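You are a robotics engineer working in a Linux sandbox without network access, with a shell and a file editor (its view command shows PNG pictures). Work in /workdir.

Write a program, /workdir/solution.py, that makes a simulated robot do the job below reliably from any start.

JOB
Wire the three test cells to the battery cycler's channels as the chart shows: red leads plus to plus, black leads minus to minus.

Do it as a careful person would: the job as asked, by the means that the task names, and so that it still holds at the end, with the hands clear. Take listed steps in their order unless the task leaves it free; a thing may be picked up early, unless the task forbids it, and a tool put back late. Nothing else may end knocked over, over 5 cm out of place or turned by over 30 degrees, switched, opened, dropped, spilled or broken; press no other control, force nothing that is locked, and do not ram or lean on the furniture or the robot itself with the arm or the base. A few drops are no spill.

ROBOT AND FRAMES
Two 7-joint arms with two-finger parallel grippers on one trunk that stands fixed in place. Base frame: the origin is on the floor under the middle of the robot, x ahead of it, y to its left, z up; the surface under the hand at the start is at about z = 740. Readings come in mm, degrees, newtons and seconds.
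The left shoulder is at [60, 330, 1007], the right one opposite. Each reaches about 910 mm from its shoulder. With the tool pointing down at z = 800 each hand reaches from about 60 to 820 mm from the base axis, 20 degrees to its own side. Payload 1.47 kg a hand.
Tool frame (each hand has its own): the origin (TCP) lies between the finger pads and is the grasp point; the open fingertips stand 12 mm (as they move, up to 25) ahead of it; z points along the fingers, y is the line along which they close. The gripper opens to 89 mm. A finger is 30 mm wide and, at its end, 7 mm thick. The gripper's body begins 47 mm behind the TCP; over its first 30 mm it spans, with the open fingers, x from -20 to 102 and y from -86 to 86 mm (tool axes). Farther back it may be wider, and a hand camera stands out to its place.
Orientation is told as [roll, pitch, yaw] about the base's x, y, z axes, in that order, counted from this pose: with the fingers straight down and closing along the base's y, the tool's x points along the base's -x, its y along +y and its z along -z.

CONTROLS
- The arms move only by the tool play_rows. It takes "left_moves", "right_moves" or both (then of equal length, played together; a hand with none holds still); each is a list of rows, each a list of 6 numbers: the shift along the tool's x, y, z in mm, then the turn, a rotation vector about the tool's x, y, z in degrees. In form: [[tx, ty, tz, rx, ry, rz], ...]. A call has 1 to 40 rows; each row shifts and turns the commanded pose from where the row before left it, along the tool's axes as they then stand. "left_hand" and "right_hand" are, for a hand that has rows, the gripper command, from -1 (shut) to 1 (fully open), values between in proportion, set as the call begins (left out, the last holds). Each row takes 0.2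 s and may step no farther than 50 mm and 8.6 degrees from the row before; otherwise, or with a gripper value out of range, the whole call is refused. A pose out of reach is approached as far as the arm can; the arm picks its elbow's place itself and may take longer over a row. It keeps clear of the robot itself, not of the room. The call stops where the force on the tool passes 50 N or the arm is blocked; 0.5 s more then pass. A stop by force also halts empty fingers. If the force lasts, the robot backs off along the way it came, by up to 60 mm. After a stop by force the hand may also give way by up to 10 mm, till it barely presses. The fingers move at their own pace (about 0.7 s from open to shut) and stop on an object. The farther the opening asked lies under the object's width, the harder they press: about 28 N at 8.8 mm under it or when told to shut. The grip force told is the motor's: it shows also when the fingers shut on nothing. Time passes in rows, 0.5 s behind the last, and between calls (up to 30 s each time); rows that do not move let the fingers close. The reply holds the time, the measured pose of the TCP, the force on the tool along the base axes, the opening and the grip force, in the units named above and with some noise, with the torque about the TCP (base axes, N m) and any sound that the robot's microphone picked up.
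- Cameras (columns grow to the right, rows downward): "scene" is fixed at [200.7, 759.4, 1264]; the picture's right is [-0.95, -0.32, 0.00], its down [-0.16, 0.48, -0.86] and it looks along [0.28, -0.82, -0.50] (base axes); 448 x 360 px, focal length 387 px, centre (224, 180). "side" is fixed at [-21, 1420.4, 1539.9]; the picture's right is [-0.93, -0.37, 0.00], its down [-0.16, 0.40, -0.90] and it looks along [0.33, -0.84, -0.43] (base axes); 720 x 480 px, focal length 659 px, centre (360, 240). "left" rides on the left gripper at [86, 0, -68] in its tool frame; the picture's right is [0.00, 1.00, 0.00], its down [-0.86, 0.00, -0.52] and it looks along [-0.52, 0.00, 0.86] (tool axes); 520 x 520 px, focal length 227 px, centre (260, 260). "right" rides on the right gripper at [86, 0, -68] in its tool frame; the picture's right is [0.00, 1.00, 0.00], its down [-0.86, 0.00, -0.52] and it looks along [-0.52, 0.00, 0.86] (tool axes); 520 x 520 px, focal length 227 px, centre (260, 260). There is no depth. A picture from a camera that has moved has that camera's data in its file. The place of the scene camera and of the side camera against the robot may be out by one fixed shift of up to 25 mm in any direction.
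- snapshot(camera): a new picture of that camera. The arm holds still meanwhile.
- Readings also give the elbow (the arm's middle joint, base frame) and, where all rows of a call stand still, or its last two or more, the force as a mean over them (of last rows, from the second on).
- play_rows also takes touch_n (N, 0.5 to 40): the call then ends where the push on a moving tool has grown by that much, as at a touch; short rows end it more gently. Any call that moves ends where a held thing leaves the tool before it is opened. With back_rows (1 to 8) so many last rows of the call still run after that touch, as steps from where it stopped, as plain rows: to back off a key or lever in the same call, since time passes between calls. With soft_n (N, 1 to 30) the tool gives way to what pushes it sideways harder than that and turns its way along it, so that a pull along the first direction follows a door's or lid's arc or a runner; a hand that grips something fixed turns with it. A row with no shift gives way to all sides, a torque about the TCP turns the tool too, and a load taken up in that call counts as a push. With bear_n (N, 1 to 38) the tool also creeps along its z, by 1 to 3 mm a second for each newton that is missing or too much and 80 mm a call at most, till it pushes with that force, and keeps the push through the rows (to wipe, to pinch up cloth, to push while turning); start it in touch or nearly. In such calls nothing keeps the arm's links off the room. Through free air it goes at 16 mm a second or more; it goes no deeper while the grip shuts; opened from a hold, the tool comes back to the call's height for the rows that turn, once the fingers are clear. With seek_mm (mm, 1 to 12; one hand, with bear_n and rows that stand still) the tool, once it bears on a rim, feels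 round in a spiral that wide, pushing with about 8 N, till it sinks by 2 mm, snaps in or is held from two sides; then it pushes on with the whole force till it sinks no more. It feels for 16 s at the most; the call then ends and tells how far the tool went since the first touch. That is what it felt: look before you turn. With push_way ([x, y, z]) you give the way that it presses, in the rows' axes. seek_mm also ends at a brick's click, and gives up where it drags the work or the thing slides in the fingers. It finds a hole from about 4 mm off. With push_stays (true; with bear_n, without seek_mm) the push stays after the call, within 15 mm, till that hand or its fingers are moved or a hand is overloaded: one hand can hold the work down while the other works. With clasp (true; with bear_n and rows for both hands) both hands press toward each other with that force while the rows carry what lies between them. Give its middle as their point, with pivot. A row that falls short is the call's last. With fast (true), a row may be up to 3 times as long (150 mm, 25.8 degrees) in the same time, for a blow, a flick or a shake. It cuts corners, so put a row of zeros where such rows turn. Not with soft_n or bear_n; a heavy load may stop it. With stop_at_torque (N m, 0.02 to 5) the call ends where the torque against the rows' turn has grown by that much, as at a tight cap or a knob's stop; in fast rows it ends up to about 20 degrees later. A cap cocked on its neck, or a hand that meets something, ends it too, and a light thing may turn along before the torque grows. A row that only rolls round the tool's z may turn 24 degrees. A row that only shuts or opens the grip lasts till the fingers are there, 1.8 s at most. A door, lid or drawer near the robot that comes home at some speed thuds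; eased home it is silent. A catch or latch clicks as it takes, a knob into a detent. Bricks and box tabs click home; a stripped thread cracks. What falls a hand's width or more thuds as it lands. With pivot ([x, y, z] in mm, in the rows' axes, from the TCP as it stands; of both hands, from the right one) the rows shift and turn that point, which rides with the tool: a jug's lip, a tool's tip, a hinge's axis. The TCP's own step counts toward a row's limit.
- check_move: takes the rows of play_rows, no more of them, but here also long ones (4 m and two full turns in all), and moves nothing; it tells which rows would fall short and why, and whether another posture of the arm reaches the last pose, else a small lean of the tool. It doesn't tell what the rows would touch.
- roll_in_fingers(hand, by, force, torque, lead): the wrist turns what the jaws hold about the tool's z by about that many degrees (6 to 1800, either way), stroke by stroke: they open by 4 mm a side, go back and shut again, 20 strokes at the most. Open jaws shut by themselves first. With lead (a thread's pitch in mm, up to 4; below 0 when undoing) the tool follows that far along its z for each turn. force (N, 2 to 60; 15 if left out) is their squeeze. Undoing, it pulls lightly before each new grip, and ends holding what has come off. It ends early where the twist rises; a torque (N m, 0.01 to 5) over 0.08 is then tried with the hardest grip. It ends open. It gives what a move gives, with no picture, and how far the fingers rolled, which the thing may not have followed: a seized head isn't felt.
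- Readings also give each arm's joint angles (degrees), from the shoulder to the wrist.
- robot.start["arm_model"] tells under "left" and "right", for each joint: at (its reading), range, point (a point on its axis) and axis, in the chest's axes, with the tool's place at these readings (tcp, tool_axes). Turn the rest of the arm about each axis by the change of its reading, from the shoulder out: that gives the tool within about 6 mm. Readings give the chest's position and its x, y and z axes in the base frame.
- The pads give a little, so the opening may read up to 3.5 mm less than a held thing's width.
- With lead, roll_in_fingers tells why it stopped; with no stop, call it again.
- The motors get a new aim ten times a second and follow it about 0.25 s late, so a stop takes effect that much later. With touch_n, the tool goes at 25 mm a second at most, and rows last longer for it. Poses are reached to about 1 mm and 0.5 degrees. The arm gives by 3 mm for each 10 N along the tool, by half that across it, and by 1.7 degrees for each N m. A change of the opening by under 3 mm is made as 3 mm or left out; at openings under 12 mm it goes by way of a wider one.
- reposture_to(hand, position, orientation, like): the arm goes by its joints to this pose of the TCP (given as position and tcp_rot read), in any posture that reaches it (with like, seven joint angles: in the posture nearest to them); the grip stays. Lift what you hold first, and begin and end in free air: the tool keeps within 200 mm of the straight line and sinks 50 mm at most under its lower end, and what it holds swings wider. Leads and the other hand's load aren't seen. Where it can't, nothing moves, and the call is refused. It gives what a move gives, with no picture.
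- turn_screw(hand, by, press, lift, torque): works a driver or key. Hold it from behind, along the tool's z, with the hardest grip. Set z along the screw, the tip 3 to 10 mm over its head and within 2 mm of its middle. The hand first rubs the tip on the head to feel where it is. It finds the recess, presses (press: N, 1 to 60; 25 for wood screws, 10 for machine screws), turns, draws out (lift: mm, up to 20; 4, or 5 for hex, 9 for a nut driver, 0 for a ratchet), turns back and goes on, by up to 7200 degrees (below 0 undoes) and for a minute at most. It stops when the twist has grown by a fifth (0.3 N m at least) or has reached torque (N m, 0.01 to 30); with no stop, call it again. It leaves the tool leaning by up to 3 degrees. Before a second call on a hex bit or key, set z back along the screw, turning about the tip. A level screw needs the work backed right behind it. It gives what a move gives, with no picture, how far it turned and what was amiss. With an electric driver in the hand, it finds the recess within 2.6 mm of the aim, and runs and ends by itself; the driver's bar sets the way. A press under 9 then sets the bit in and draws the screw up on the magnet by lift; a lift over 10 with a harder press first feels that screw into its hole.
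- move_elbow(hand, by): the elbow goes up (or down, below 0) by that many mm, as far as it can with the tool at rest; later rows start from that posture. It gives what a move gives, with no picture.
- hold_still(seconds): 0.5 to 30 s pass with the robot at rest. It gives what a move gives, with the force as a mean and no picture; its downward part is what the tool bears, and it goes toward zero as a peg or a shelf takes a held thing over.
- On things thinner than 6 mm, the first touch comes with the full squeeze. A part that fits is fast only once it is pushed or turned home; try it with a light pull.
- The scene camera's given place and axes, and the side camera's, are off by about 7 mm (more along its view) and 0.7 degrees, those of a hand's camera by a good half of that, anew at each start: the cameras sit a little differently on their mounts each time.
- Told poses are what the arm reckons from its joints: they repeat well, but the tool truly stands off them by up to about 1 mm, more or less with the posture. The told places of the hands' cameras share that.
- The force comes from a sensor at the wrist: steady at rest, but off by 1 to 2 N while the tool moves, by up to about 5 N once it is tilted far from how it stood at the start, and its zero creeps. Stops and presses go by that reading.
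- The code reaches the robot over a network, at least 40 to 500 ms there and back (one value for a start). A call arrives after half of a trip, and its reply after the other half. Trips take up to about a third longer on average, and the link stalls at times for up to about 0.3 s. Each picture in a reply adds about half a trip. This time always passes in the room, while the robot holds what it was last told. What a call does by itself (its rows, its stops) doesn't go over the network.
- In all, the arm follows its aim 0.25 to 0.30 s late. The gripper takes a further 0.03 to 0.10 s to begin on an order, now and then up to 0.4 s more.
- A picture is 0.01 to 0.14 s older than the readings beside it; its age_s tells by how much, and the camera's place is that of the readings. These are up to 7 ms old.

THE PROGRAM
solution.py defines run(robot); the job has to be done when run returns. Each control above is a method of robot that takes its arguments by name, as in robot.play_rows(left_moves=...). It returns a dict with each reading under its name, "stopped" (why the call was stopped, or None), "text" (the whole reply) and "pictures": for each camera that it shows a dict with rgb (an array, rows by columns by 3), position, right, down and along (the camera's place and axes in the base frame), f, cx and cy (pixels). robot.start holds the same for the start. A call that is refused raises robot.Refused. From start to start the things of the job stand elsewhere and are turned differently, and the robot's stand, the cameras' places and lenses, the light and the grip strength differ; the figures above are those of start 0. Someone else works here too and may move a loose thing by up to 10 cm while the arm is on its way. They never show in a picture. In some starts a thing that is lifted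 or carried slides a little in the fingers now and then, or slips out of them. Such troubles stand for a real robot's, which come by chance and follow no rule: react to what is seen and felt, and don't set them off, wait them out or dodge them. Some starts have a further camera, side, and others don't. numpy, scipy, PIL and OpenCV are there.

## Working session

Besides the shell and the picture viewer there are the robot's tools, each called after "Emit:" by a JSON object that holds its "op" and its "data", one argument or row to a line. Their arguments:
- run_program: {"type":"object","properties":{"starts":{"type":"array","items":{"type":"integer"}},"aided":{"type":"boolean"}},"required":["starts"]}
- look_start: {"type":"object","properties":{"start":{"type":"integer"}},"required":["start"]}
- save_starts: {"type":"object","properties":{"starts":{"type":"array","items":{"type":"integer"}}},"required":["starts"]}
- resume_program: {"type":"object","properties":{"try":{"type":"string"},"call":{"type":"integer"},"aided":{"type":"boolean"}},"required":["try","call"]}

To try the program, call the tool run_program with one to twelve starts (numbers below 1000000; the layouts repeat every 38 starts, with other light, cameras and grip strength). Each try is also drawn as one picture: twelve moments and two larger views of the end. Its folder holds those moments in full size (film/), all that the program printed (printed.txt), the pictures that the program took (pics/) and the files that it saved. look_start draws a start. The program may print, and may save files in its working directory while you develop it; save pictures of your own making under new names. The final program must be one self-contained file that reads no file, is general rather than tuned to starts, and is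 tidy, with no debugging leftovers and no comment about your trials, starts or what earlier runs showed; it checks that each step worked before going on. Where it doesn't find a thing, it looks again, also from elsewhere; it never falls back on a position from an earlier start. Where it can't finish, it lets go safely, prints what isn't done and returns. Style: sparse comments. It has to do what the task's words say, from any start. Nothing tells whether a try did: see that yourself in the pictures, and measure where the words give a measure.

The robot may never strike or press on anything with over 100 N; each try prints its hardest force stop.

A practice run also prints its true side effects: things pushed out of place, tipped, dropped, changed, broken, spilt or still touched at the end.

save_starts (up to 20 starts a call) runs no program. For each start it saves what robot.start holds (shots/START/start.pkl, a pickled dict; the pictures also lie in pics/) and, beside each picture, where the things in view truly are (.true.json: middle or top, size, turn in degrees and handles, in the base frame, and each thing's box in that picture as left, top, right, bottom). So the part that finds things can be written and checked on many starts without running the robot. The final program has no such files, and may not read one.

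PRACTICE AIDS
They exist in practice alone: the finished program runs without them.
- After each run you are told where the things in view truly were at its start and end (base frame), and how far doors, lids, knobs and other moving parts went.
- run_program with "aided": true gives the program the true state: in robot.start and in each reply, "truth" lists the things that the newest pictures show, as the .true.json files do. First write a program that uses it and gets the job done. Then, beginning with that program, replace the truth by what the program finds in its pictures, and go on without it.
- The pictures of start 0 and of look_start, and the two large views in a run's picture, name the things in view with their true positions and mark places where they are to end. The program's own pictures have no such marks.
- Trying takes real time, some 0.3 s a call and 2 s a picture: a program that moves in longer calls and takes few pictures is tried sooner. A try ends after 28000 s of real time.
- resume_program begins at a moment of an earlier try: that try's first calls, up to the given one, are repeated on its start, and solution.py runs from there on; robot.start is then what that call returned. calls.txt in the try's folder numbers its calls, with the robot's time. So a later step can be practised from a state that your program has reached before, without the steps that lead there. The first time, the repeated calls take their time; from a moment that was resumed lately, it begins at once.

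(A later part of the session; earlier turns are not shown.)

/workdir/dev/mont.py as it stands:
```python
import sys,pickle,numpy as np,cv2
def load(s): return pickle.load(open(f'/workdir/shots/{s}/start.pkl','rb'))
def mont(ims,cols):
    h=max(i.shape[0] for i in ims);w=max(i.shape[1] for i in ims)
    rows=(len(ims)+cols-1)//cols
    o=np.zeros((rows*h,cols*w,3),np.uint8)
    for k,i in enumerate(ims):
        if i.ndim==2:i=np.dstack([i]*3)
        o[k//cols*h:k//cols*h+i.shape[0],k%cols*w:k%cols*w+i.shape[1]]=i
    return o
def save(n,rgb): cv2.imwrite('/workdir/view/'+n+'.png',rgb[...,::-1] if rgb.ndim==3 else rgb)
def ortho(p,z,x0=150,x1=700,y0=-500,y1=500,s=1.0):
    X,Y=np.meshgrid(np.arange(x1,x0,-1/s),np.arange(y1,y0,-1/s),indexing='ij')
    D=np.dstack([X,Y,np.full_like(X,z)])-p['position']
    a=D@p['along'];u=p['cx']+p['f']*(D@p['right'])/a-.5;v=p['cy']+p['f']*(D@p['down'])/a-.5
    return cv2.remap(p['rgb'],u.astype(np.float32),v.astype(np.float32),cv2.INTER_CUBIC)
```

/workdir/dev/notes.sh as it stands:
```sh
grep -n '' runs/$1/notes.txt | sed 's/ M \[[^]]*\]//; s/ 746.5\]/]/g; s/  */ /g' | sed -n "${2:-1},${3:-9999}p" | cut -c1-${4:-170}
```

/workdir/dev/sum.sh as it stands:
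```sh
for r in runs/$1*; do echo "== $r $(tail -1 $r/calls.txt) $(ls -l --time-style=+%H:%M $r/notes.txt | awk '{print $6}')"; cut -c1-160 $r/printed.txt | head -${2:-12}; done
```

```bash
cd /workdir && cat dev/p1_vision.py
```

```text
"""Wires the test cells to the cycler's channels as the chart shows.

Lengths are in mm, angles in degrees, forces in N; places are in the base frame.
"""
import itertools

import cv2
import numpy as np
from scipy import ndimage
from scipy.optimize import least_squares, linear_sum_assignment
from scipy.spatial.transform import Rotation

UP = np.array([0.0, 0.0, 1.0])
TABLE_Z = 740.0
SOCKET_Z = 790.0
SOCKET_PITCH = 38.0
DISC_RADIUS = 9.4
RING_RADIUS = 2.85
PLUG_Z = TABLE_Z + 6.5
FINGERTIP_ROW = 288
CHART_LEAN = np.radians(30.0)
RED, BLACK = "red", "black"

BARREL_WIDTH = 12.7
PIN_TIP = 35.0
CORD_LENGTH = 450.0
GRIP_BACK = 4.0
PIN_LANE = (18, 42, 9)

GRASP_Z = TABLE_Z + 26.2
CARRY_Z = TABLE_Z + 110.0
HOVER_Z = TABLE_Z + 140.0
LOOKOUT_Z = TABLE_Z + 190.0
ARM_REACH = 700.0
OPENING = 20.0
GUARD = 6.0
AIM_HIGH = 0.7
MAX_FAILURES = 6


def heading(yaw):
    return np.array([np.cos(np.radians(yaw)), np.sin(np.radians(yaw)), 0.0])


def yaw_of(vector):
    return float(np.degrees(np.arctan2(vector[1], vector[0])))


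def wrap(angle):
    return (angle + 180.0) % 360.0 - 180.0


def tool_axes(roll=0.0, pitch=0.0, yaw=0.0):
    return Rotation.from_euler("xyz", [roll, pitch, yaw], degrees=True).as_matrix() @ np.diag([-1.0, 1.0, -1.0])


def turned(rotation_vector):
    return Rotation.from_rotvec(rotation_vector, degrees=True).as_matrix()


def redness(rgb):
    return (rgb[..., 0] - rgb[..., 1:].max(-1)) / (rgb.max(-1) + 10.0)


class Camera:
    """Where a hand's camera sits in the tool frame: as told, plus a measured correction."""

    def __init__(self, picture, position, axes):
        self.offset = axes.T @ (picture["position"] - position)
        told = axes.T @ np.column_stack([picture["right"], picture["down"], picture["along"]])
        self.axes = Rotation.from_matrix(told).as_matrix()
        self.f = picture["f"]
        self.centre = np.array([picture["cx"], picture["cy"]]) - 0.5
        self.correction = np.zeros(6)

    def mount(self):
        return self.offset + self.axes @ self.correction[:3], self.axes @ turned(self.correction[3:])


class View:
    """A hand camera's picture, with the tool's pose and opening when it was taken."""

    def __init__(self, rgb, camera, position, axes, width):
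        self.rgb = np.asarray(rgb, np.float32)
        self.camera, self.position, self.axes, self.width = camera, position, axes, width

    def eye(self):
        offset, axes = self.camera.mount()
        return self.position + self.axes @ offset, self.axes @ axes

    def project(self, points):
        origin, axes = self.eye()
        local = (np.asarray(points) - origin) @ axes
        return self.camera.f * local[..., :2] / np.maximum(local[..., 2:], 1e-3) + self.camera.centre

    def sample(self, points, image=None, outside=np.nan):
        image = self.rgb if image is None else image
        uv = np.clip(self.project(points), -9.0, 9999.0).astype(np.float32)
        flat = uv.reshape(-1, 2)
        padded = np.pad(flat, ((0, -len(flat) % 1024), (0, 0))).reshape(-1, 1024, 2)
        values = cv2.remap(image, padded, None, cv2.INTER_LINEAR, borderValue=(outside,) * 4)
        return values.reshape(-1, *image.shape[2:])[:len(flat)].reshape(uv.shape[:-1] + image.shape[2:])


# ---------------------------------------------------------------- sockets

class Panel:
    """A box's row of sockets: plus, minus, plus, ... from the left; yaw points into the box."""

    def __init__(self, count, pose):
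        self.count, self.pose = count, np.array(pose, float)

    @property
    def yaw(self):
        return self.pose[3]

    def point(self, right, up=0.0, out=0.0):
        right, up, out = (np.asarray(a, float)[..., None] for a in (right, up, out))
        return self.pose[:3] + right * heading(self.yaw - 90) + up * UP - out * heading(self.yaw)

    def offset(self, index):
        return (index - (self.count - 1) / 2) * SOCKET_PITCH

    def socket(self, index):
        return self.point(self.offset(index))

    def covers(self, points, margin=0.0):
        """Whether places lie within the box, or behind it."""
        offsets = points - self.pose[:3]
        half_width = self.count * SOCKET_PITCH / 2 + 20.0
        return (offsets @ heading(self.yaw) > -margin) & (np.abs(offsets @ heading(self.yaw + 90)) < half_width + margin)


def disc_scores(view, centres, yaw):
    """How much each place looks like the middle of a red, and of a black, disc on a light face."""
    turn = np.radians([0, 50, 130, 180, 225, 270, 315])
    ring = np.cos(turn)[:, None] * heading(yaw - 90) + np.sin(turn)[:, None] * UP
    inner = view.sample(centres[..., None, :] + 0.65 * DISC_RADIUS * ring)
    outer = view.sample(centres[..., None, :] + 1.4 * DISC_RADIUS * ring)
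    contrast = (outer[..., 1] - inner[..., 1]) / (outer[..., 1].mean(-1, keepdims=True) + 10.0)
    score = np.nan_to_num((contrast.mean(-1) + contrast.min(-1)) / 2).clip(0)
    red = np.nan_to_num(redness(inner).mean(-1) / 0.3).clip(0, 1)
    return score * red, score * (1 - red)


def find_panels(view):
    """The left holder, the cycler and the right holder, or None unless all three show."""
    step, corner = 2.0, np.array([400.0, -650.0])
    xs, ys = np.meshgrid(np.arange(corner[0], 850, step), np.arange(corner[1], 650, step), indexing="ij")
    maps = disc_scores(view, np.dstack([xs, ys, np.full_like(xs, SOCKET_Z)]), 0.0)
    maps = [ndimage.grey_dilation(m, size=3) for m in maps]
    peaks = np.argwhere((maps[0] == ndimage.maximum_filter(maps[0], 9)) & (maps[0] > 0.15))
    seeds = peaks[np.argsort(-maps[0][tuple(peaks.T)])[:400]] * step + corner
    panels = []
    for count in (8, 4, 4):
        best = (0.0, None)
        for yaw, scale, first in itertools.product(range(-36, 37, 2), (0.96, 0.98, 1.0, 1.02, 1.04), (0, 2)):
            along = (np.arange(count) - first) * SOCKET_PITCH * scale
            places = seeds[:, None] + along[:, None] * heading(yaw - 90)[:2]
            cells = ((places - corner) / step).T
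            score = np.mean([ndimage.map_coordinates(maps[i % 2], cells[:, i], order=1) for i in range(count)], 0)
            if len(score) and score.max() > best[0]:
                best = (score.max(), [*places[score.argmax()].mean(0), SOCKET_Z, yaw])
        if best[0] < 0.25:
            return None
        panels.append(Panel(count, best[1]))
        across = (np.dstack([xs, ys]) - panels[-1].pose[:2]) @ heading(panels[-1].yaw - 90)[:2]
        for m in maps:
            m[np.abs(across) < (count + 1) * SOCKET_PITCH / 2] = 0
    panels.sort(key=lambda p: -p.pose[1])
    return panels if panels[1].count == 8 else None


def measure_socket(view, panel, index, reach):
    """The pixel of a socket's middle, from its disc's rim, or None if too little of it shows."""
    centre = np.array([panel.offset(index), 0.0])
    sight = view.eye()[0] - panel.socket(index)
    distance = np.linalg.norm(sight)
    if distance > 480 or -sight @ heading(panel.yaw) < 0.35 * distance:
        return None
    if reach > 2:
        right, up = np.meshgrid(*[np.arange(-reach, reach + 0.1, 1.0)] * 2)
        score = disc_scores(view, panel.point(centre[0] + right, up), panel.yaw)[index % 2]
        score = cv2.GaussianBlur(score, (0, 0), 1.5)
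        if score.max() < 0.2:
            return None
        centre += [right.flat[score.argmax()], up.flat[score.argmax()]]
    turn = np.linspace(0, 2 * np.pi, 48, endpoint=False)
    rays = np.column_stack([np.cos(turn), np.sin(turn)])
    radii = DISC_RADIUS + np.arange(-3.5, 3.51, 0.25)
    for _ in range(3):
        spots = centre + rays[:, None] * radii[:, None]
        colours = view.sample(panel.point(spots[..., 0], spots[..., 1]))
        green = colours[..., 1]
        inner, outer = green[:, :5].mean(1), green[:, -5:].mean(1)
        light = np.percentile(np.nan_to_num(outer), 75)
        good = (outer > 0.8 * light) & (inner < 0.7 * outer)
        good &= (redness(colours[:, :5]).mean(1) > 0.2) == (index % 2 == 0)
        if good.sum() < 28:
            return None
        share = (outer[good, None] - green[good]) / (outer - inner)[good, None]
        rim = radii[0] - 0.125 + 0.25 * share.sum(1) - DISC_RADIUS
        design = np.column_stack([rays[good], np.ones(good.sum())])
        keep = np.ones(len(rim), bool)
        for limit in (1.5, 0.8, 0.5):
            fit = np.linalg.lstsq(design[keep], rim[keep], rcond=None)[0]
            keep = np.abs(rim - design @ fit) < limit
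            if keep.sum() < 26:
                return None
        centre = centre + fit[:2]
    if abs(fit[2]) > 1.2:
        return None
    return view.project(panel.point(*centre))


def socket_sightings(views, panels, reach):
    sightings = []
    for view, panel in itertools.product(views, panels):
        found = {i: measure_socket(view, panel, i, reach) for i in range(panel.count)}
        found = {i: uv for i, uv in found.items() if uv is not None}
        if found:
            sightings.append((view, panel, np.array(list(found)), np.array(list(found.values()))))
    return sightings


def calibrate(camera, views, panels):
    """Fits the camera's mount and the panels to the sockets seen; returns the median miss in pixels."""
    prior = np.concatenate([np.zeros(6)] + [p.pose for p in panels])
    spread = np.array([5, 5, 10, 0.5, 0.5, 0.5] + [30, 30, 0.5, 10] * len(panels))

    def misses(x):
        camera.correction = x[:6].copy()
        for k, panel in enumerate(panels):
            panel.pose = x[6 + 4 * k:10 + 4 * k].copy()
        pixels = [(view.project(panel.socket(i)) - uv).ravel() for view, panel, i, uv in sightings]
        return np.concatenate(pixels + [0.15 * (x - prior) / spread])

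    x = prior.copy()
    x[:6] = camera.correction
    for reach in (16, 8, 0):
        sightings = socket_sightings(views, panels, reach)
        if sum(len(s[2]) for s in sightings) < 12:
            return np.inf
        x = least_squares(misses, x, loss="soft_l1", f_scale=0.3, x_scale=spread).x
        left = misses(x)[:-len(x)]
    return float(np.median(np.abs(left)))


def refit(panel, view, indices):
    """Corrects a panel's place from these of its sockets; returns the ones that showed."""
    prior = panel.pose.copy()

    def misses(x):
        panel.pose = prior + [x[0], x[1], 0.0, x[2]]
        pixels = view.project(panel.socket(np.array(list(found)))) - list(found.values())
        return np.r_[pixels.ravel(), 0.3 * x / [10.0, 10.0, 1.0]]

    for reach in (12, 0):
        found = {i: measure_socket(view, panel, i, reach) for i in indices}
        found = {i: uv for i, uv in found.items() if uv is not None}
        if not found or np.abs(misses(least_squares(misses, np.zeros(3), loss="soft_l1", f_scale=0.5).x)).max() > 2:
            panel.pose = prior
            return []
    return list(found)


def find_bore(view, panel, index):
    """Where a socket is, from a close view of its metal ring, or None unless that shows near its place."""
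    turn = np.radians(np.arange(0, 360, 22.5))
    rays = np.cos(turn)[:, None] * heading(panel.yaw - 90) + np.sin(turn)[:, None] * UP
    right, out = np.meshgrid(*[np.arange(-8, 8.1, 0.2)] * 2)
    centres = panel.point(panel.offset(index) + right, 0.0, out)
    hole, ring, disc = (view.sample(centres[..., None, :] + (RING_RADIUS + more) * rays, outside=0) for more in (-1.4, 0, 1.5))
    score = np.log((ring[..., 1] + 5) / (np.maximum(hole, disc)[..., 1] + 5)).clip(-0.2, 0.5).mean(-1)
    best = score > score.max() - 0.03
    if score.max() > 0.22 and (redness(disc[best]).mean() > 0.2) == (index % 2 == 0):
        return centres[best].mean(0)
    return None


def looks_empty(view, panel, index):
    """Whether the light face shows where the barrel of a plug in this socket would hide it."""
    out = np.arange(9.0, 20.0)
    middle = view.sample(panel.point(panel.offset(index), 0.0, out))[:, 1]
    beside = view.sample(panel.point(panel.offset(index) + np.array([[-14.0], [14.0]]), 0.0, out))[..., 1]
    return np.median(middle) > 0.87 * np.percentile(beside, 75)
```

```bash
cd /workdir && sh dev/sum.sh 014; grep -n "SHIFT\|=====\|TROUBLE\|^at " runs/014_start4/notes.txt | sed 's/ 746.5\]/]/g; s/  */ /g' | cut -c1-170
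```

```text
== runs/014_start0 448 619.2 s play_rows 03:15
All three cells are wired.
shifts 5 seeks 0 pics 54
== runs/014_start1 484 580.6 s play_rows 03:15
All three cells are wired.
shifts 6 seeks 0 pics 59
== runs/014_start2 1515 1014.7 s play_rows 03:27
Trouble with cell A +: a red plug couldn't be got clear of the cords.
Trouble with cell A +: a red plug couldn't be got clear of the cords.
All three cells are wired.
shifts 19 seeks 0 pics 76
== runs/014_start3 1088 1702.1 s play_rows 03:49
Trouble with cell A +: a red lead caught on something.
Trouble with cell A +: a red lead caught on something.
Trouble with cell A +: a red lead caught on something.
Trouble with CH 4 +: CH 4 + wasn't where it had been.
Trouble with CH 4 -: a plug didn't go home in CH 4 -.
Trouble with cell A +: a red lead caught on something.
Trouble with cell A +: a red lead caught on something.
Trouble with cell A +: a red lead caught on something.
The plug has come out of cell B -.
The plug has come out of CH 3 -.
The plug has come out of CH 1 -.
Trouble with cell B -: a black plug wasn't found.
== runs/014_start4 1097 1165.8 s play_rows 03:30
The plug has come out of cell B -.
Trouble with cell B -: a black plug wasn't found.
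Trouble with cell B -: a black plug can't be reached.
Trouble with cell B -: a black plug can't be reached.
Trouble with cell B -: a black plug can't be reached.
Not done: no plug in cell B -.
shifts 16 seeks 0 pics 139
== runs/014_start5 284 489.3 s play_rows 03:11
All three cells are wired.
shifts 0 seeks 0 pics 49
24:===== black [487.2 85.9] -> cell B - 90.2
26:at black [487.7 85.7] 2.4 98.9 blocked 0.0 0.0
33:===== black [490.3 33.9] -> CH 1 - 126.8
37:at black [517.3 6.4] -20.9 98.9 blocked 0.0 0.0
44:===== red [452.5 218.2] -> CH 1 + 157.0
46:at red [453.4 218.1] -21.4 100.0 blocked 0.0 0.0
54:===== red [472.7 266.5] -> cell B + 192.4
56:at red [486.5 270.2] 42.6 99.8 blocked 0.0 0.0
63:===== red [469.5 -65.5] -> cell A + 225.5
65:at red [469.8 -65.4] 24.5 99.8 blocked 0.0 0.0
72:===== black [ 446.2 -135.1 ] -> CH 3 - 265.9
74:at black [ 446.3 -134.5 ] 26.2 99.5 blocked 0.0 0.0
82:===== black [ 447.8 -379.9 ] -> cell D - 302.3
84:at black [ 449.1 -380.1 ] 27.5 98.7 blocked 0.0 0.0
91:===== red [447.7 -18.8] -> CH 3 + 331.5
96:at red [511.4 27.9] -19.3 99.7 blocked 306.3 46.9
97:SHIFT red [511.4 27.9] -19.3 hold [442.5 48.4] -22.3 14.0 False 148.5 goal [345.3 25.2] 0.0 35.5
100:at red [510.6 27.5] -18.1 99.8 blocked 207.4 58.9
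101:SHIFT red [510.6 27.5] -18.1 hold [451.6 46. ] -21.1 14.0 False 0.0 goal [354. 24.2] 0.0 25.6
106:at red [502.4 15.6] -23.6 93.7 blocked 0.0 101.0
107:SHIFT red [502.4 15.6] -23.6 hold [498.8 17.2] -23.6 20.0 True 0.0 goal [470.8 17.2] 11.6 13.6
112:at red [474.2 10.5] -32.0 99.8 blocked 243.9 0.0
113:SHIFT red [474.2 10.5] -32.0 hold [398.5 62.1] -47.0 14.0 False 53.4 goal [300. -22.7] 0.0 37.9
116:at red [474.1 10.8] -33.1 99.8 blocked 176.6 0.0
117:SHIFT red [474.1 10.8] -33.1 hold [406.1 56.2] -25.1 24.9 False 49.7 goal [316.4 12.1] 0.0 31.2
122:at red [465.4 0.3] -40.3 99.8 blocked 53.9 0.0
123:SHIFT red [465.4 0.3] -40.3 hold [470. -3.6] -40.3 20.0 True 6.8 goal [415. -3.6] 28.3 23.1
128:at red [422. 0.7] -59.4 99.4 blocked 0.0 0.0
136:===== red [ 463.3 -239. ] -> CH 4 + 465.0
140:at red [ 494.9 -240.2 ] -8.3 98.5 blocked 0.0 0.0
144:at red [ 495. -240.6 ] -8.4 98.9 blocked 60.0 0.0
145:SHIFT red [ 495. -240.6 ] -8.4 hold [ 500.9 -241.5 ] -8.4 20.0 True 0.0 goal [ 525.2 -227.5 ] 0.0 11.2
148:at red [ 495. -240.3 ] -7.5 98.5 blocked 60.0 0.0
149:SHIFT red [ 495. -240.3 ] -7.5 hold [ 481.2 -238.5 ] -7.5 20.0 True 0.0 goal [ 505.4 -224.5 ] 0.0 10.7
154:at red [ 518.8 -228.4 ] 1.0 100.0 blocked 0.0 0.0
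162:===== black [ 427.2 -328.8 ] -> CH 4 - 536.1
164:at black [ 427.8 -329.5 ] 29.2 99.0 blocked 0.0 0.0
172:===== red [ 503.3 -271.6 ] -> cell D + 568.9
174:at red [ 508.7 -274.2 ] -1.1 99.6 blocked 0.0 0.0
182:===== black [470.1 -42.2] -> cell A - 600.1
184:at black [463.8 -43.7] 38.5 49.2 blocked 172.8 236.7
185:SHIFT black [463.8 -43.7] 38.5 hold [452.9 -52.5] 38.5 20.0 True 0.0 goal [ 425.4 -100.1 ] -26.5 19.7
192:at black [472.8 -74.8] 17.2 99.1 blocked 23.3 195.0
193:SHIFT black [472.8 -74.8] 17.2 hold [459.4 -78.9] 17.2 20.0 True 0.0 goal [424.8 -98.9] -5.2 16.3
200:at black [459.3 -61.5] 24.8 99.3 blocked 0.0 210.2
201:SHIFT black [459.3 -61.5] 24.8 hold [455.6 -63.2] 24.8 20.0 True 0.0 goal [421. -83.2] -12.8 16.0
208:at black [443.8 -46.9] 33.2 99.3 blocked 0.0 307.8
209:SHIFT black [443.8 -46.9] 33.2 hold [440.5 -49. ] 33.2 20.0 True 0.0 goal [405.8 -69. ] -21.2 16.0
216:at black [423.2 -34.1] 41.2 99.6 blocked 0.0 119.8
217:SHIFT black [423.2 -34.1] 41.2 hold [420.2 -36.8] 41.2 20.0 True 0.0 goal [395.9 -50.8] -29.2 13.0
223:at black [408.6 -24.8] 47.9 99.6 blocked 0.0 44.5
224:SHIFT black [408.6 -24.8] 47.9 hold [405.9 -27.8] 47.9 20.0 True 0.0 goal [381.6 -41.8] -35.9 13.0
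230:at black [393.1 -17.5] 52.6 99.5 blocked 0.0 0.0
240:===== black [585.4 118.9] -> cell B - 769.9
272:TROUBLE a black plug wasn't found
273:===== black [ 178. -455.5 ] -> cell B - 900.8
281:at black [ 178.7 -456.5 ] -103.3 64.9 blocked 4.4 92.3
282:SHIFT black [ 178.7 -456.5 ] -103.3 hold [ 173.2 -479.9 ] -83.3 30.9 True 696.5 goal [ 294.4 -409.9 ] 71.3 1084.9
291:at black [ 178.5 -458.2 ] -102.9 62.5 blocked 24.8 109.4
292:SHIFT black [ 178.5 -458.2 ] -102.9 hold [ 173.2 -481.6 ] -102.9 20.0 True 612.3 goal [ 294.4 -411.6 ] 90.9 1101.9
301:at black [ 178.9 -457.5 ] -103.3 65.0 blocked 13.8 75.3
302:TROUBLE a black plug can't be reached
303:===== black [ 178.9 -457.5 ] -> cell B - 1047.8
311:at black [ 179. -457.9 ] -103.2 60.5 blocked 15.4 82.3
312:TROUBLE a black plug can't be reached
313:===== black [ 179. -457.9 ] -> cell B - 1097.4
321:at black [ 179. -458.2 ] -102.7 66.8 blocked 22.9 97.6
322:TROUBLE a black plug can't be reached
```

```bash
cd /workdir && cat dev/maps.py dev/ld.py dev/t13.py; python3 dev/maps.py 014_start4
```

```text
import sys;sys.path.insert(0,'/workdir/dev')
from mont import *
S=pickle.load(open('/workdir/runs/'+sys.argv[1]+'/scenes.pkl','rb'))
if len(sys.argv)>2: S=S[int(sys.argv[2]):int(sys.argv[3])]
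save('m',mont(S,7))
import sys;sys.path.insert(0,'/workdir/dev')
from mont import *
import importlib.util,time
def mod(*parts):
    src=''.join(open('/workdir/dev/'+p+'.py').read() for p in parts)
    g={};exec(compile(src,'sol','exec'),g);return g
np.set_printoptions(precision=2,suppress=True,linewidth=200)
def views(run,g):
    L,ex=pickle.load(open('/workdir/runs/'+run+'/log.pkl','rb'))
    out=[];cams={}
    for l in L:
        if l['side'] not in cams:
            c=g['Camera'].__new__(g['Camera']);c.__dict__.update(l['cam']);cams[l['side']]=c
        v=g['View'](l['rgb'],cams[l['side']],l['position'],l['axes'],l['width']);v.l=l
        out.append(v)
    return out,ex
from ld import *
g=mod('p1_vision','p2_plugs');globals().update(g)
V,ex=views('012_start0',g)
P=[Panel(n,p) for n,p in zip((4,8,4),ex)]
for i in (292,293,110,120):
    v=V[i]
    for panel in P:
        o=[]
        for index in range(panel.count):
            out = np.arange(9.0, 20.0)
            middle = v.sample(panel.point(panel.offset(index), 0.0, out))[:, 1]
            beside = v.sample(panel.point(panel.offset(index) + np.array([[-14.0], [14.0]]), 0.0, out))[..., 1]
            o.append(np.median(middle)/np.percentile(beside, 75))
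        print(i,np.array(o))
```

View /workdir/view/m.png

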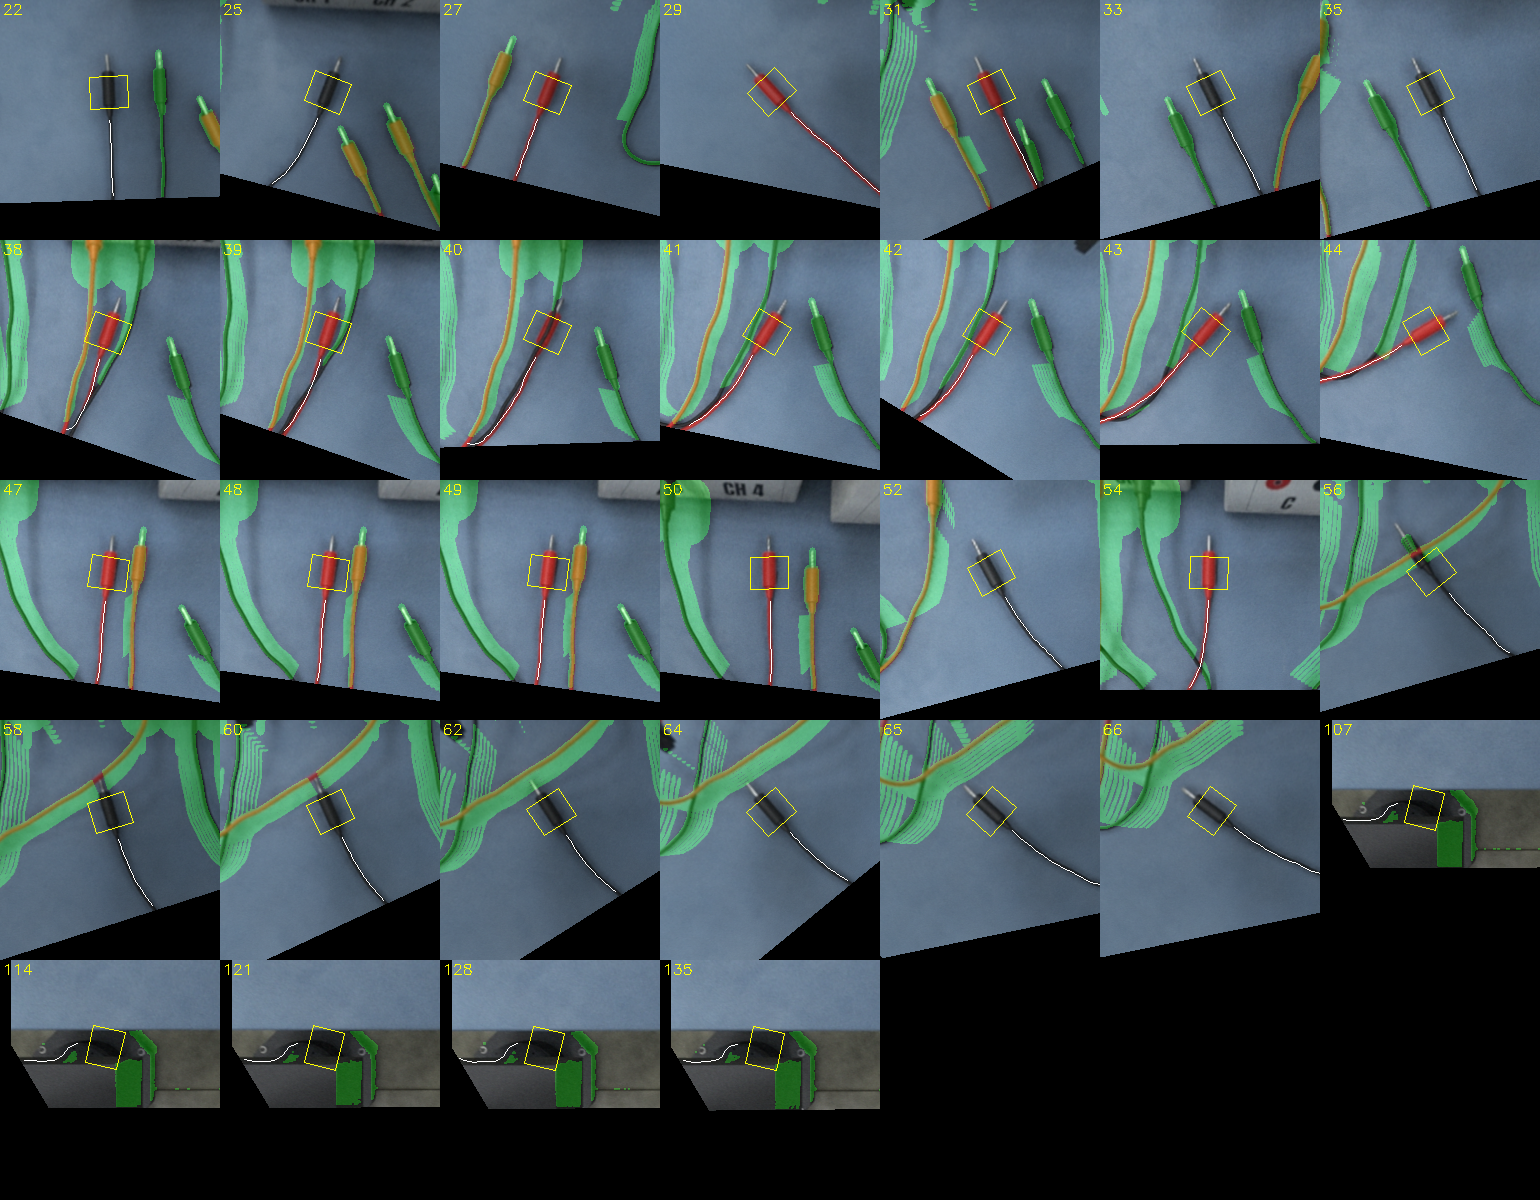

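```bash
cd /workdir && sh dev/notes.sh 014_start4 91 235 210
```

```text
91:===== red [447.7 -18.8] -> CH 3 + 331.5
92:[pic 37 right hover t=336]
93:moved red [447.7 -18.8] [512.5 27.9] -19.5 77.9
94:moved black [ 405.8 -106.8 ] [469.8 -43. ] 17.3 99.3
95:[pic 38 right hover t=339]
96:at red [511.4 27.9] -19.3 99.7 blocked 306.3 46.9
97:SHIFT red [511.4 27.9] -19.3 hold [442.5 48.4] -22.3 14.0 False 148.5 goal [345.3 25.2] 0.0 35.5
98:down 345.8 r [444.2, 48.3, 768.3] [-0.2, 0.1, -22.5] F [0.9, -0.8, 1.4] w 13.2 0.1 stopped in row 2 (right hand): the force on the tool changed by as much as was asked; the commanded pose now lies on the row
99:[pic 39 right hover t=351]
100:at red [510.6 27.5] -18.1 99.8 blocked 207.4 58.9
101:SHIFT red [510.6 27.5] -18.1 hold [451.6 46. ] -21.1 14.0 False 0.0 goal [354. 24.2] 0.0 25.6
102:down 357.6 r [451.9, 45.9, 765.2] [0.2, -0.2, -21.2] F [0.7, -0.4, -0.4] w 14.5 0.0
103:held 359.0 r [451.8, 45.9, 765.3] [0.2, -0.2, -21.2] F [0.4, -0.3, -0.2] w 3.1 24.7
104:drawn 361.6 r [445.5, 42.3, 770.2] [0.4, -0.7, -21.6] F [3.3, -1.0, -0.1] w 3.1 25.1 stopped in row 1 (right hand): the force on the tool changed by as much as was asked; the commanded pose now lies on the 
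105:[pic 40 right hover t=369]
106:at red [502.4 15.6] -23.6 93.7 blocked 0.0 101.0
107:SHIFT red [502.4 15.6] -23.6 hold [498.8 17.2] -23.6 20.0 True 0.0 goal [470.8 17.2] 11.6 13.6
108:down 375.5 r [498.7, 17.0, 766.0] [0.1, 0.1, -23.4] F [0.8, -0.2, -0.3] w 19.1 0.1
109:held 376.7 r [498.7, 16.7, 766.1] [0.0, -0.1, -23.7] F [0.7, -0.4, -0.2] w 12.8 24.9
110:drawn 379.6 r [470.9, 16.4, 769.0] [0.1, -0.1, -12.3] F [0.9, -0.2, -0.6] w 12.8 25.2
111:[pic 41 right hover t=386]
112:at red [474.2 10.5] -32.0 99.8 blocked 243.9 0.0
113:SHIFT red [474.2 10.5] -32.0 hold [398.5 62.1] -47.0 14.0 False 53.4 goal [300. -22.7] 0.0 37.9
114:down 392.6 r [398.8, 62.3, 768.5] [0.2, 0.1, -47.0] F [0.5, -0.6, 0.8] w 13.7 0.1 stopped in row 2 (right hand): the force on the tool changed by as much as was asked; the commanded pose now lies on the row
115:[pic 42 right hover t=398]
116:at red [474.1 10.8] -33.1 99.8 blocked 176.6 0.0
117:SHIFT red [474.1 10.8] -33.1 hold [406.1 56.2] -25.1 24.9 False 49.7 goal [316.4 12.1] 0.0 31.2
118:down 404.9 r [406.5, 55.7, 766.5] [0.0, -0.1, -25.0] F [0.6, -0.2, -0.2] w 24.4 0.1 stopped in row 2 (right hand): the force on the tool changed by as much as was asked; the commanded pose now lies on the r
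119:held 406.1 r [406.5, 55.7, 766.6] [0.0, -0.1, -25.0] F [0.5, -0.2, -0.5] w 3.6 25.0
120:drawn 408.8 r [399.8, 48.2, 771.3] [0.3, -0.8, -25.4] F [2.9, -0.7, -0.1] w 3.6 25.0 stopped in row 1 (right hand): the force on the tool changed by as much as was asked; the commanded pose now lies on the 
121:[pic 43 right hover t=415]
122:at red [465.4 0.3] -40.3 99.8 blocked 53.9 0.0
123:SHIFT red [465.4 0.3] -40.3 hold [470. -3.6] -40.3 20.0 True 6.8 goal [415. -3.6] 28.3 23.1
124:down 422.1 r [470.4, -2.8, 766.5] [-0.2, 0.0, -40.2] F [0.6, -0.2, -0.3] w 21.6 0.0
125:held 423.7 r [470.4, -2.9, 766.5] [-0.1, 0.0, -40.2] F [0.9, -0.3, -0.3] w 12.8 25.2
126:drawn 427.7 r [415.4, -3.3, 769.6] [0.3, -0.1, -12.0] F [0.7, -0.2, -0.6] w 12.8 24.9
127:[pic 44 right hover t=433]
128:at red [422. 0.7] -59.4 99.4 blocked 0.0 0.0
129:down 440.2 r [420.6, 3.5, 766.2] [0.1, 0.2, -59.2] F [0.7, -0.3, -0.2] w 21.6 0.0
130:grip 441.6 r [420.6, 3.6, 766.4] [0.1, 0.2, -59.2] F [0.7, -0.4, -0.1] w 12.8 25.3
131:[pic 45 right plug_in t=456]
132:bore [ 0.1 -0. 0. ] tip [-38.3 0. 19.9]
133:in 7.3 458.3 r [560.2, -107.9, 810.3] [-0.2, 0.5, -2.4] F [-1.2, 0.5, -4.2] w 12.8 24.9
134:home 24 16.3 460.1 r [569.3, -108.4, 810.2] [-0.5, 1.0, -2.5] F [-14.8, -3.5, 0.6] w 12.8 24.4
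135:home 27 20.3 461.4 r [573.3, -108.3, 810.4] [-0.4, 0.8, -2.4] F [-12.6, -2.6, -0.1] w 12.8 24.6 heard: snap
136:===== red [ 463.3 -239. ] -> CH 4 + 465.0
137:[pic 46 right hover t=468]
138:moved red [ 463.3 -239. ] [ 495.5 -240.3 ] -8.5 98.9
139:[pic 47 right hover t=471]
140:at red [ 494.9 -240.2 ] -8.3 98.5 blocked 0.0 0.0
141:down 477.3 r [491.3, -240.1, 768.8] [-0.2, 0.1, -8.1] F [1.1, 0.0, 0.8] w 21.6 0.0 stopped in row 2 (right hand): the force on the tool changed by as much as was asked; the commanded pose now lies on the ro
142:BAD GRIP 477.3 r [491.3, -240.1, 768.8] [-0.2, 0.1, -8.1] F [1.1, 0.0, 0.8] w 21.6 0.0 stopped in row 2 (right hand): the force on the tool changed by as much as was asked; the commanded pose now lies on th
143:[pic 48 right hover t=482]
144:at red [ 495. -240.6 ] -8.4 98.9 blocked 60.0 0.0
145:SHIFT red [ 495. -240.6 ] -8.4 hold [ 500.9 -241.5 ] -8.4 20.0 True 0.0 goal [ 525.2 -227.5 ] 0.0 11.2
146:down 488.2 r [501.2, -242.0, 769.1] [0.1, -0.2, -8.8] F [0.7, -0.2, -0.3] w 21.6 0.1 stopped in row 2 (right hand): the force on the tool changed by as much as was asked; the commanded pose now lies on the 
147:[pic 49 right hover t=493]
148:at red [ 495. -240.3 ] -7.5 98.5 blocked 60.0 0.0
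149:SHIFT red [ 495. -240.3 ] -7.5 hold [ 481.2 -238.5 ] -7.5 20.0 True 0.0 goal [ 505.4 -224.5 ] 0.0 10.7
150:down 499.1 r [481.8, -238.7, 765.7] [-0.1, 0.1, -7.5] F [1.0, -0.1, -0.2] w 21.6 0.2
151:held 500.2 r [481.9, -238.8, 766.0] [-0.1, 0.1, -7.5] F [1.0, -0.2, -0.2] w 12.8 24.3
152:drawn 503.2 r [505.6, -225.3, 768.4] [-0.1, 0.2, -7.5] F [0.9, -0.3, -0.7] w 12.8 24.7
153:[pic 50 right hover t=510]
154:at red [ 518.8 -228.4 ] 1.0 100.0 blocked 0.0 0.0
155:down 515.5 r [515.2, -229.0, 766.7] [0.1, -0.3, 0.6] F [0.8, -0.3, -0.2] w 21.6 0.1
156:grip 517.0 r [515.2, -229.0, 766.6] [0.1, -0.3, 0.6] F [1.0, -0.3, -0.1] w 12.8 24.8
157:[pic 51 right plug_in t=527]
158:bore [-0.2 0.1 0. ] tip [-38.6 0. 20.1]
159:in 8.0 529.2 r [556.8, -183.8, 810.4] [0.0, 0.3, -2.8] F [-1.7, -0.5, -2.6] w 12.8 24.4
160:home 24 19.8 531.0 r [568.7, -184.4, 810.3] [-0.1, 0.6, -2.6] F [-8.1, -0.4, -1.0] w 12.8 24.4 heard: snap
161:home 27 21.0 532.2 r [569.9, -184.2, 810.3] [-0.3, 0.7, -2.6] F [-13.6, -2.6, 1.4] w 12.8 25.0
162:===== black [ 427.2 -328.8 ] -> CH 4 - 536.1
163:[pic 52 right hover t=539]
164:at black [ 427.8 -329.5 ] 29.2 99.0 blocked 0.0 0.0
165:down 544.8 r [424.3, -331.0, 766.4] [0.2, 0.0, 29.1] F [1.3, -0.3, -0.1] w 21.6 0.0
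166:grip 545.9 r [424.1, -331.0, 766.3] [0.2, 0.0, 29.1] F [1.2, -0.1, -0.5] w 12.8 25.2
167:[pic 53 right plug_in t=560]
168:bore [ 0.2 -0.1 0. ] tip [-38.9 0. 19.8]
169:in 7.0 562.4 r [554.0, -221.5, 809.8] [-0.2, 0.3, -2.7] F [-2.4, 0.0, -2.3] w 12.8 25.4
170:home 24 19.6 564.1 r [566.6, -222.4, 809.8] [-0.2, 0.6, -2.7] F [-8.0, 0.1, -0.7] w 12.8 24.3 heard: snap
171:home 27 20.0 565.3 r [567.1, -222.4, 809.8] [-0.3, 0.7, -2.7] F [-13.5, -0.5, 0.8] w 12.8 25.0
172:===== red [ 503.3 -271.6 ] -> cell D + 568.9
173:[pic 54 right hover t=571]
174:at red [ 508.7 -274.2 ] -1.1 99.6 blocked 0.0 0.0
175:down 576.9 r [504.8, -274.1, 765.9] [0.0, 0.0, -1.4] F [1.2, -0.7, -0.4] w 21.6 0.0
176:grip 578.1 r [504.8, -274.2, 766.0] [0.0, 0.0, -1.4] F [1.0, -0.6, -0.3] w 12.8 24.8
177:[pic 55 right plug_in t=591]
178:bore [0.1 0.2 0. ] tip [-38.9 0. 19.5]
179:in 7.2 593.6 r [530.1, -402.1, 809.9] [0.0, 0.3, -2.3] F [-3.3, -0.1, -0.9] w 12.8 24.4
180:home 24 19.6 595.4 r [542.6, -402.3, 809.9] [0.0, 0.6, -2.2] F [-10.0, 0.0, 1.7] w 12.8 24.7 heard: snap
181:home 27 19.6 596.6 r [542.7, -402.3, 809.9] [-0.1, 0.8, -2.2] F [-18.0, -0.7, 5.0] w 12.8 24.5
182:===== black [470.1 -42.2] -> cell A - 600.1
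183:[pic 56 left hover t=608]
184:at black [463.8 -43.7] 38.5 49.2 blocked 172.8 236.7
185:SHIFT black [463.8 -43.7] 38.5 hold [452.9 -52.5] 38.5 20.0 True 0.0 goal [ 425.4 -100.1 ] -26.5 19.7
186:down 614.0 l [452.8, -51.7, 766.7] [-0.1, 0.2, 38.3] F [0.4, -0.4, 1.1] w 21.6 0.1
187:held 615.4 l [452.6, -51.7, 766.7] [-0.2, -0.3, 38.2] F [0.3, -0.6, 1.3] w 7.1 24.9
188:drawn 619.4 l [425.6, -99.8, 769.8] [-0.1, -0.3, 12.1] F [0.4, -0.4, 0.8] w 7.1 24.2
189:[pic 57 left hover t=626]
190:moved black [439.1 -97.2] [474.2 -74.4] 18.3 99.1
191:[pic 58 left hover t=629]
192:at black [472.8 -74.8] 17.2 99.1 blocked 23.3 195.0
193:SHIFT black [472.8 -74.8] 17.2 hold [459.4 -78.9] 17.2 20.0 True 0.0 goal [424.8 -98.9] -5.2 16.3
194:down 634.8 l [459.2, -78.1, 765.6] [0.2, 0.1, 17.1] F [0.3, -0.6, 1.5] w 18.9 0.0
195:held 636.0 l [459.6, -77.8, 765.6] [0.3, 0.1, 17.1] F [0.6, -0.3, 1.1] w 12.8 24.9
196:drawn 639.5 l [424.8, -98.6, 769.0] [0.2, 0.1, 12.0] F [0.5, -0.2, 0.8] w 12.8 24.6
197:[pic 59 left hover t=646]
198:moved black [438.5 -96. ] [460.5 -61.1] 25.2 99.1
199:[pic 60 left hover t=649]
200:at black [459.3 -61.5] 24.8 99.3 blocked 0.0 210.2
201:SHIFT black [459.3 -61.5] 24.8 hold [455.6 -63.2] 24.8 20.0 True 0.0 goal [421. -83.2] -12.8 16.0
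202:down 655.0 l [456.2, -62.9, 766.4] [0.1, 0.0, 24.9] F [0.3, -0.4, 1.1] w 21.6 0.1
203:held 656.2 l [456.2, -63.0, 766.6] [0.1, 0.0, 24.9] F [0.3, -0.4, 1.1] w 12.8 24.6
204:drawn 659.5 l [421.3, -83.9, 769.0] [0.0, -0.1, 12.0] F [0.3, -0.5, 1.0] w 12.8 24.6
205:[pic 61 left hover t=666]
206:moved black [424.9 -82.3] [444.2 -46.3] 32.8 99.1
207:[pic 62 left hover t=669]
208:at black [443.8 -46.9] 33.2 99.3 blocked 0.0 307.8
209:SHIFT black [443.8 -46.9] 33.2 hold [440.5 -49. ] 33.2 20.0 True 0.0 goal [405.8 -69. ] -21.2 16.0
210:down 674.7 l [440.3, -48.8, 766.1] [0.1, -0.1, 33.3] F [0.4, -0.4, 0.8] w 21.6 0.2
211:held 675.9 l [439.8, -48.9, 766.0] [0.0, -0.1, 33.3] F [0.4, -0.3, 1.1] w 12.8 24.7
212:drawn 679.3 l [405.8, -68.8, 769.2] [0.0, -0.2, 12.0] F [0.6, -0.3, 0.9] w 12.8 25.1
213:[pic 63 left hover t=685]
214:moved black [409.7 -68.2] [423.7 -33.6] 41.2 99.3
215:[pic 64 left hover t=689]
216:at black [423.2 -34.1] 41.2 99.6 blocked 0.0 119.8
217:SHIFT black [423.2 -34.1] 41.2 hold [420.2 -36.8] 41.2 20.0 True 0.0 goal [395.9 -50.8] -29.2 13.0
218:down 694.7 l [420.3, -36.9, 766.3] [-0.1, 0.0, 41.1] F [0.2, -0.3, 0.8] w 21.6 0.1
219:held 695.9 l [420.1, -37.1, 766.4] [-0.1, 0.0, 41.0] F [0.3, -0.2, 0.9] w 12.8 25.1
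220:drawn 698.8 l [395.6, -51.0, 769.6] [-0.1, -0.2, 12.0] F [0.2, 0.0, 0.8] w 12.8 24.6
221:[pic 65 left hover t=705]
222:moved black [399.8 -49.9] [408.6 -24.8] 47.9 99.6
223:at black [408.6 -24.8] 47.9 99.6 blocked 0.0 44.5
224:SHIFT black [408.6 -24.8] 47.9 hold [405.9 -27.8] 47.9 20.0 True 0.0 goal [381.6 -41.8] -35.9 13.0
225:down 711.5 l [405.6, -28.3, 766.7] [-0.2, 0.0, 47.9] F [0.3, -0.4, 1.0] w 21.6 0.0
226:held 712.6 l [405.7, -28.3, 766.7] [-0.2, 0.0, 47.9] F [0.2, -0.4, 1.1] w 12.8 24.9
227:drawn 715.5 l [381.6, -42.3, 770.0] [-0.2, -0.2, 11.8] F [0.3, -0.5, 0.8] w 12.8 25.2
228:[pic 66 left hover t=722]
229:moved black [385.6 -40.9] [393.1 -17.5] 52.6 99.5
230:at black [393.1 -17.5] 52.6 99.5 blocked 0.0 0.0
231:down 728.1 l [390.6, -21.1, 766.0] [-0.1, -0.1, 52.5] F [0.1, -0.5, 1.0] w 21.6 0.0
232:grip 729.6 l [390.6, -21.3, 766.2] [-0.1, -0.1, 52.4] F [0.1, -0.6, 1.4] w 12.8 24.9
233:[pic 67 left plug_in t=749]
234:bore [0.4 0.2 0. ] tip [-39.5 0. 19.7]
235:in 6.8 751.5 l [594.7, 199.1, 810.0] [-0.1, 0.2, 12.8] F [-4.8, -2.0, 2.9] w 12.8 24.4
```

```bash
cd /workdir && python3 -c "
import pickle,numpy as np
np.set_printoptions(precision=2,suppress=True,linewidth=200)
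s=pickle.load(open('/workdir/shots/3/start.pkl','rb'))
for side in ('left','right'):
  m=s['arm_model'][side]
  for k,v in m.items(): print(side,k,np.array(v).round(2).tolist())
print(s['chest position'])
"; head -c 1500 runs/014_start3/calls.txt; ls runs/014_start3; cat dev/base.py | head -50
```

```text
left at [60.43, -25.08, -21.86, 115.88, -9.09, 87.59, -139.22]
left range [[-175.0, 175.0], [-116.0, 118.0], [-175.0, 175.0], [-3.0, 181.0], [-175.0, 175.0], [-95.0, 178.0], [-175.0, 175.0]]
left point [[60.0, 330.0, 0.0], [60.0, 330.0, 0.0], [-1.3, 438.0, 265.4], [37.5, 409.3, 286.0], [306.8, 192.7, 348.3], [306.8, 192.7, 348.3], [364.4, 143.0, 251.4]]
left axis [[0.0, 0.0, -1.0], [0.87, 0.49, 0.0], [0.21, -0.37, -0.91], [0.64, 0.75, -0.16], [-0.76, 0.65, 0.04], [0.65, 0.76, -0.0], [-0.0, 0.0, 1.0]]
1 2.0 s play_rows
2 3.5 s play_rows
3 4.6 s hold_still
4 4.7 s snapshot
5 6.2 s play_rows
6 7.3 s hold_still
7 7.4 s snapshot
8 9.3 s play_rows
9 10.5 s hold_still
10 10.6 s snapshot
11 12.9 s play_rows
12 14.1 s hold_still
13 14.2 s snapshot
14 16.3 s play_rows
15 17.4 s hold_still
16 17.5 s snapshot
17 19.8 s play_rows
18 20.9 s hold_still
19 21.1 s snapshot
20 23.1 s play_rows
21 24.2 s hold_still
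22 24.4 s snapshot
23 26.6 s play_rows
24 29.3 s play_rows
25 30.4 s hold_still
26 30.5 s snapshot
27 32.9 s play_rows
28 34.0 s hold_still
29 34.1 s snapshot
30 36.1 s play_rows
31 37.2 s hold_still
32 37.4 s snapshot
33 39.3 s play_rows
34 40.5 s hold_still
35 40.6 s snapshot
36 42.5 s play_rows
37 43.6 s hold_still
38 43.7 s snapshot
39 45.8 s play_rows
40 49.4 s play_rows
41 50.5 s hold_still
42 50.6 s snapshot
43 53.1 s play_rows
44 54.2 s hold_still
45 54.3 s snapshot
46 56.5 s play_rows
47 57.6 s hold_still
48 57.7 s snapshot
49 61.1 s play_rows
50 62.2 s hold_still
51 62.3 s snapshot
52 64.6 s play_rows
53 65.7 s hold_still
54 65.8 s snapshot
55 67.8 s play_rows
56 68.9 s hold_still
57 69.0 s snapshot
58 70.6 s play_rows
59 72.0 s play_rows
60 73.2 s hold_still
61 73.3 s snapshot
62 75.5 s play_rows
63 76.7 s hold_still
64 76.8 s snapshot
65 78.8 s play_rows
66 80.0 s hold_still
67 80.1 s snapshot
68 82.7 s play_rows
69 83.8 s hold_still
70 83.9 s snapshot
71 88.2 s play_rows
72 89.4 s hold_still
73 89.5 s snapshot
74 90.1 s check_move
75 92.3 s play_rows
76 95.5 s play_rcalls.txt
film
film.png
log.pkl
notes.txt
pics
printed.txt
scenes.pkl
solution.py
import pickle, time
import numpy as np, cv2
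from scipy.spatial.transform import Rotation as Rot
R0 = np.diag([-1.0, 1.0, -1.0])
def rpy(r, p, y): return Rot.from_euler('xyz', [r, p, y], degrees=True).as_matrix() @ R0
class Bot:
    def __init__(s, robot):
        s.r = robot; s.last = robot.start; s.log = []
    def pose(s, h):
        return np.array(s.last[h + '_position'], float), rpy(*s.last[h + '_tcp_rot'])
    def rows(s, h, p, R, step=40, ang=8, n=1):
        p0, Ra = s.pose(h)
        rv = Rot.from_matrix(Ra.T @ R).as_rotvec()
        n = max(n, int(np.ceil(np.linalg.norm(p - p0) / step)), int(np.ceil(np.degrees(np.linalg.norm(rv)) / ang)))
        out = []
        for i in range(n):
            Ri = Ra @ Rot.from_rotvec(rv * i / n).as_matrix()
            out.append([*map(float, Ri.T @ (p - p0) / n), *map(float, np.degrees(rv) / n)])
        return out
    def go(s, h, p, R, grip=None, step=40, ang=8, n=1, **kw):
        a = {h + '_moves': s.rows(h, np.array(p, float), R, step, ang, n)}
        if grip is not None: a[h + '_hand'] = grip
        s.last = s.r.play_rows(**a, **kw)
        s.say(h)
        return s.last
    def say(s, h):
        l = s.last
        print(l['time_s'], h, l[h + '_position'], l[h + '_tcp_rot'], 'F', l[h + '_contact_force'], 'M', l[h + '_moment'], 'w', l[h + '_width'], l[h + '_gripper_force'], l['stopped'], list(l.get('pictures', {})))
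    def snap(s, c, tag=''):
        r = s.r.snapshot(camera=c)
        s.log.append((tag, c, {k: v for k, v in r.items()}))
        s.last = r if 'left_position' in r else s.last
        return r
    def dump(s):
        pickle.dump(s.log, open('log.pkl', 'wb'))Traceback (most recent call last):
  File "<string>", line 7, in <module>
    for k,v in m.items(): print(side,k,np.array(v).round(2).tolist())
                                       ~~~~~~~~~~~~~~~~~^^^
numpy._core._exceptions._UFuncOutputCastingError: Cannot cast ufunc 'multiply' output from dtype('float64') to dtype('bool') with casting rule 'same_kind'
```

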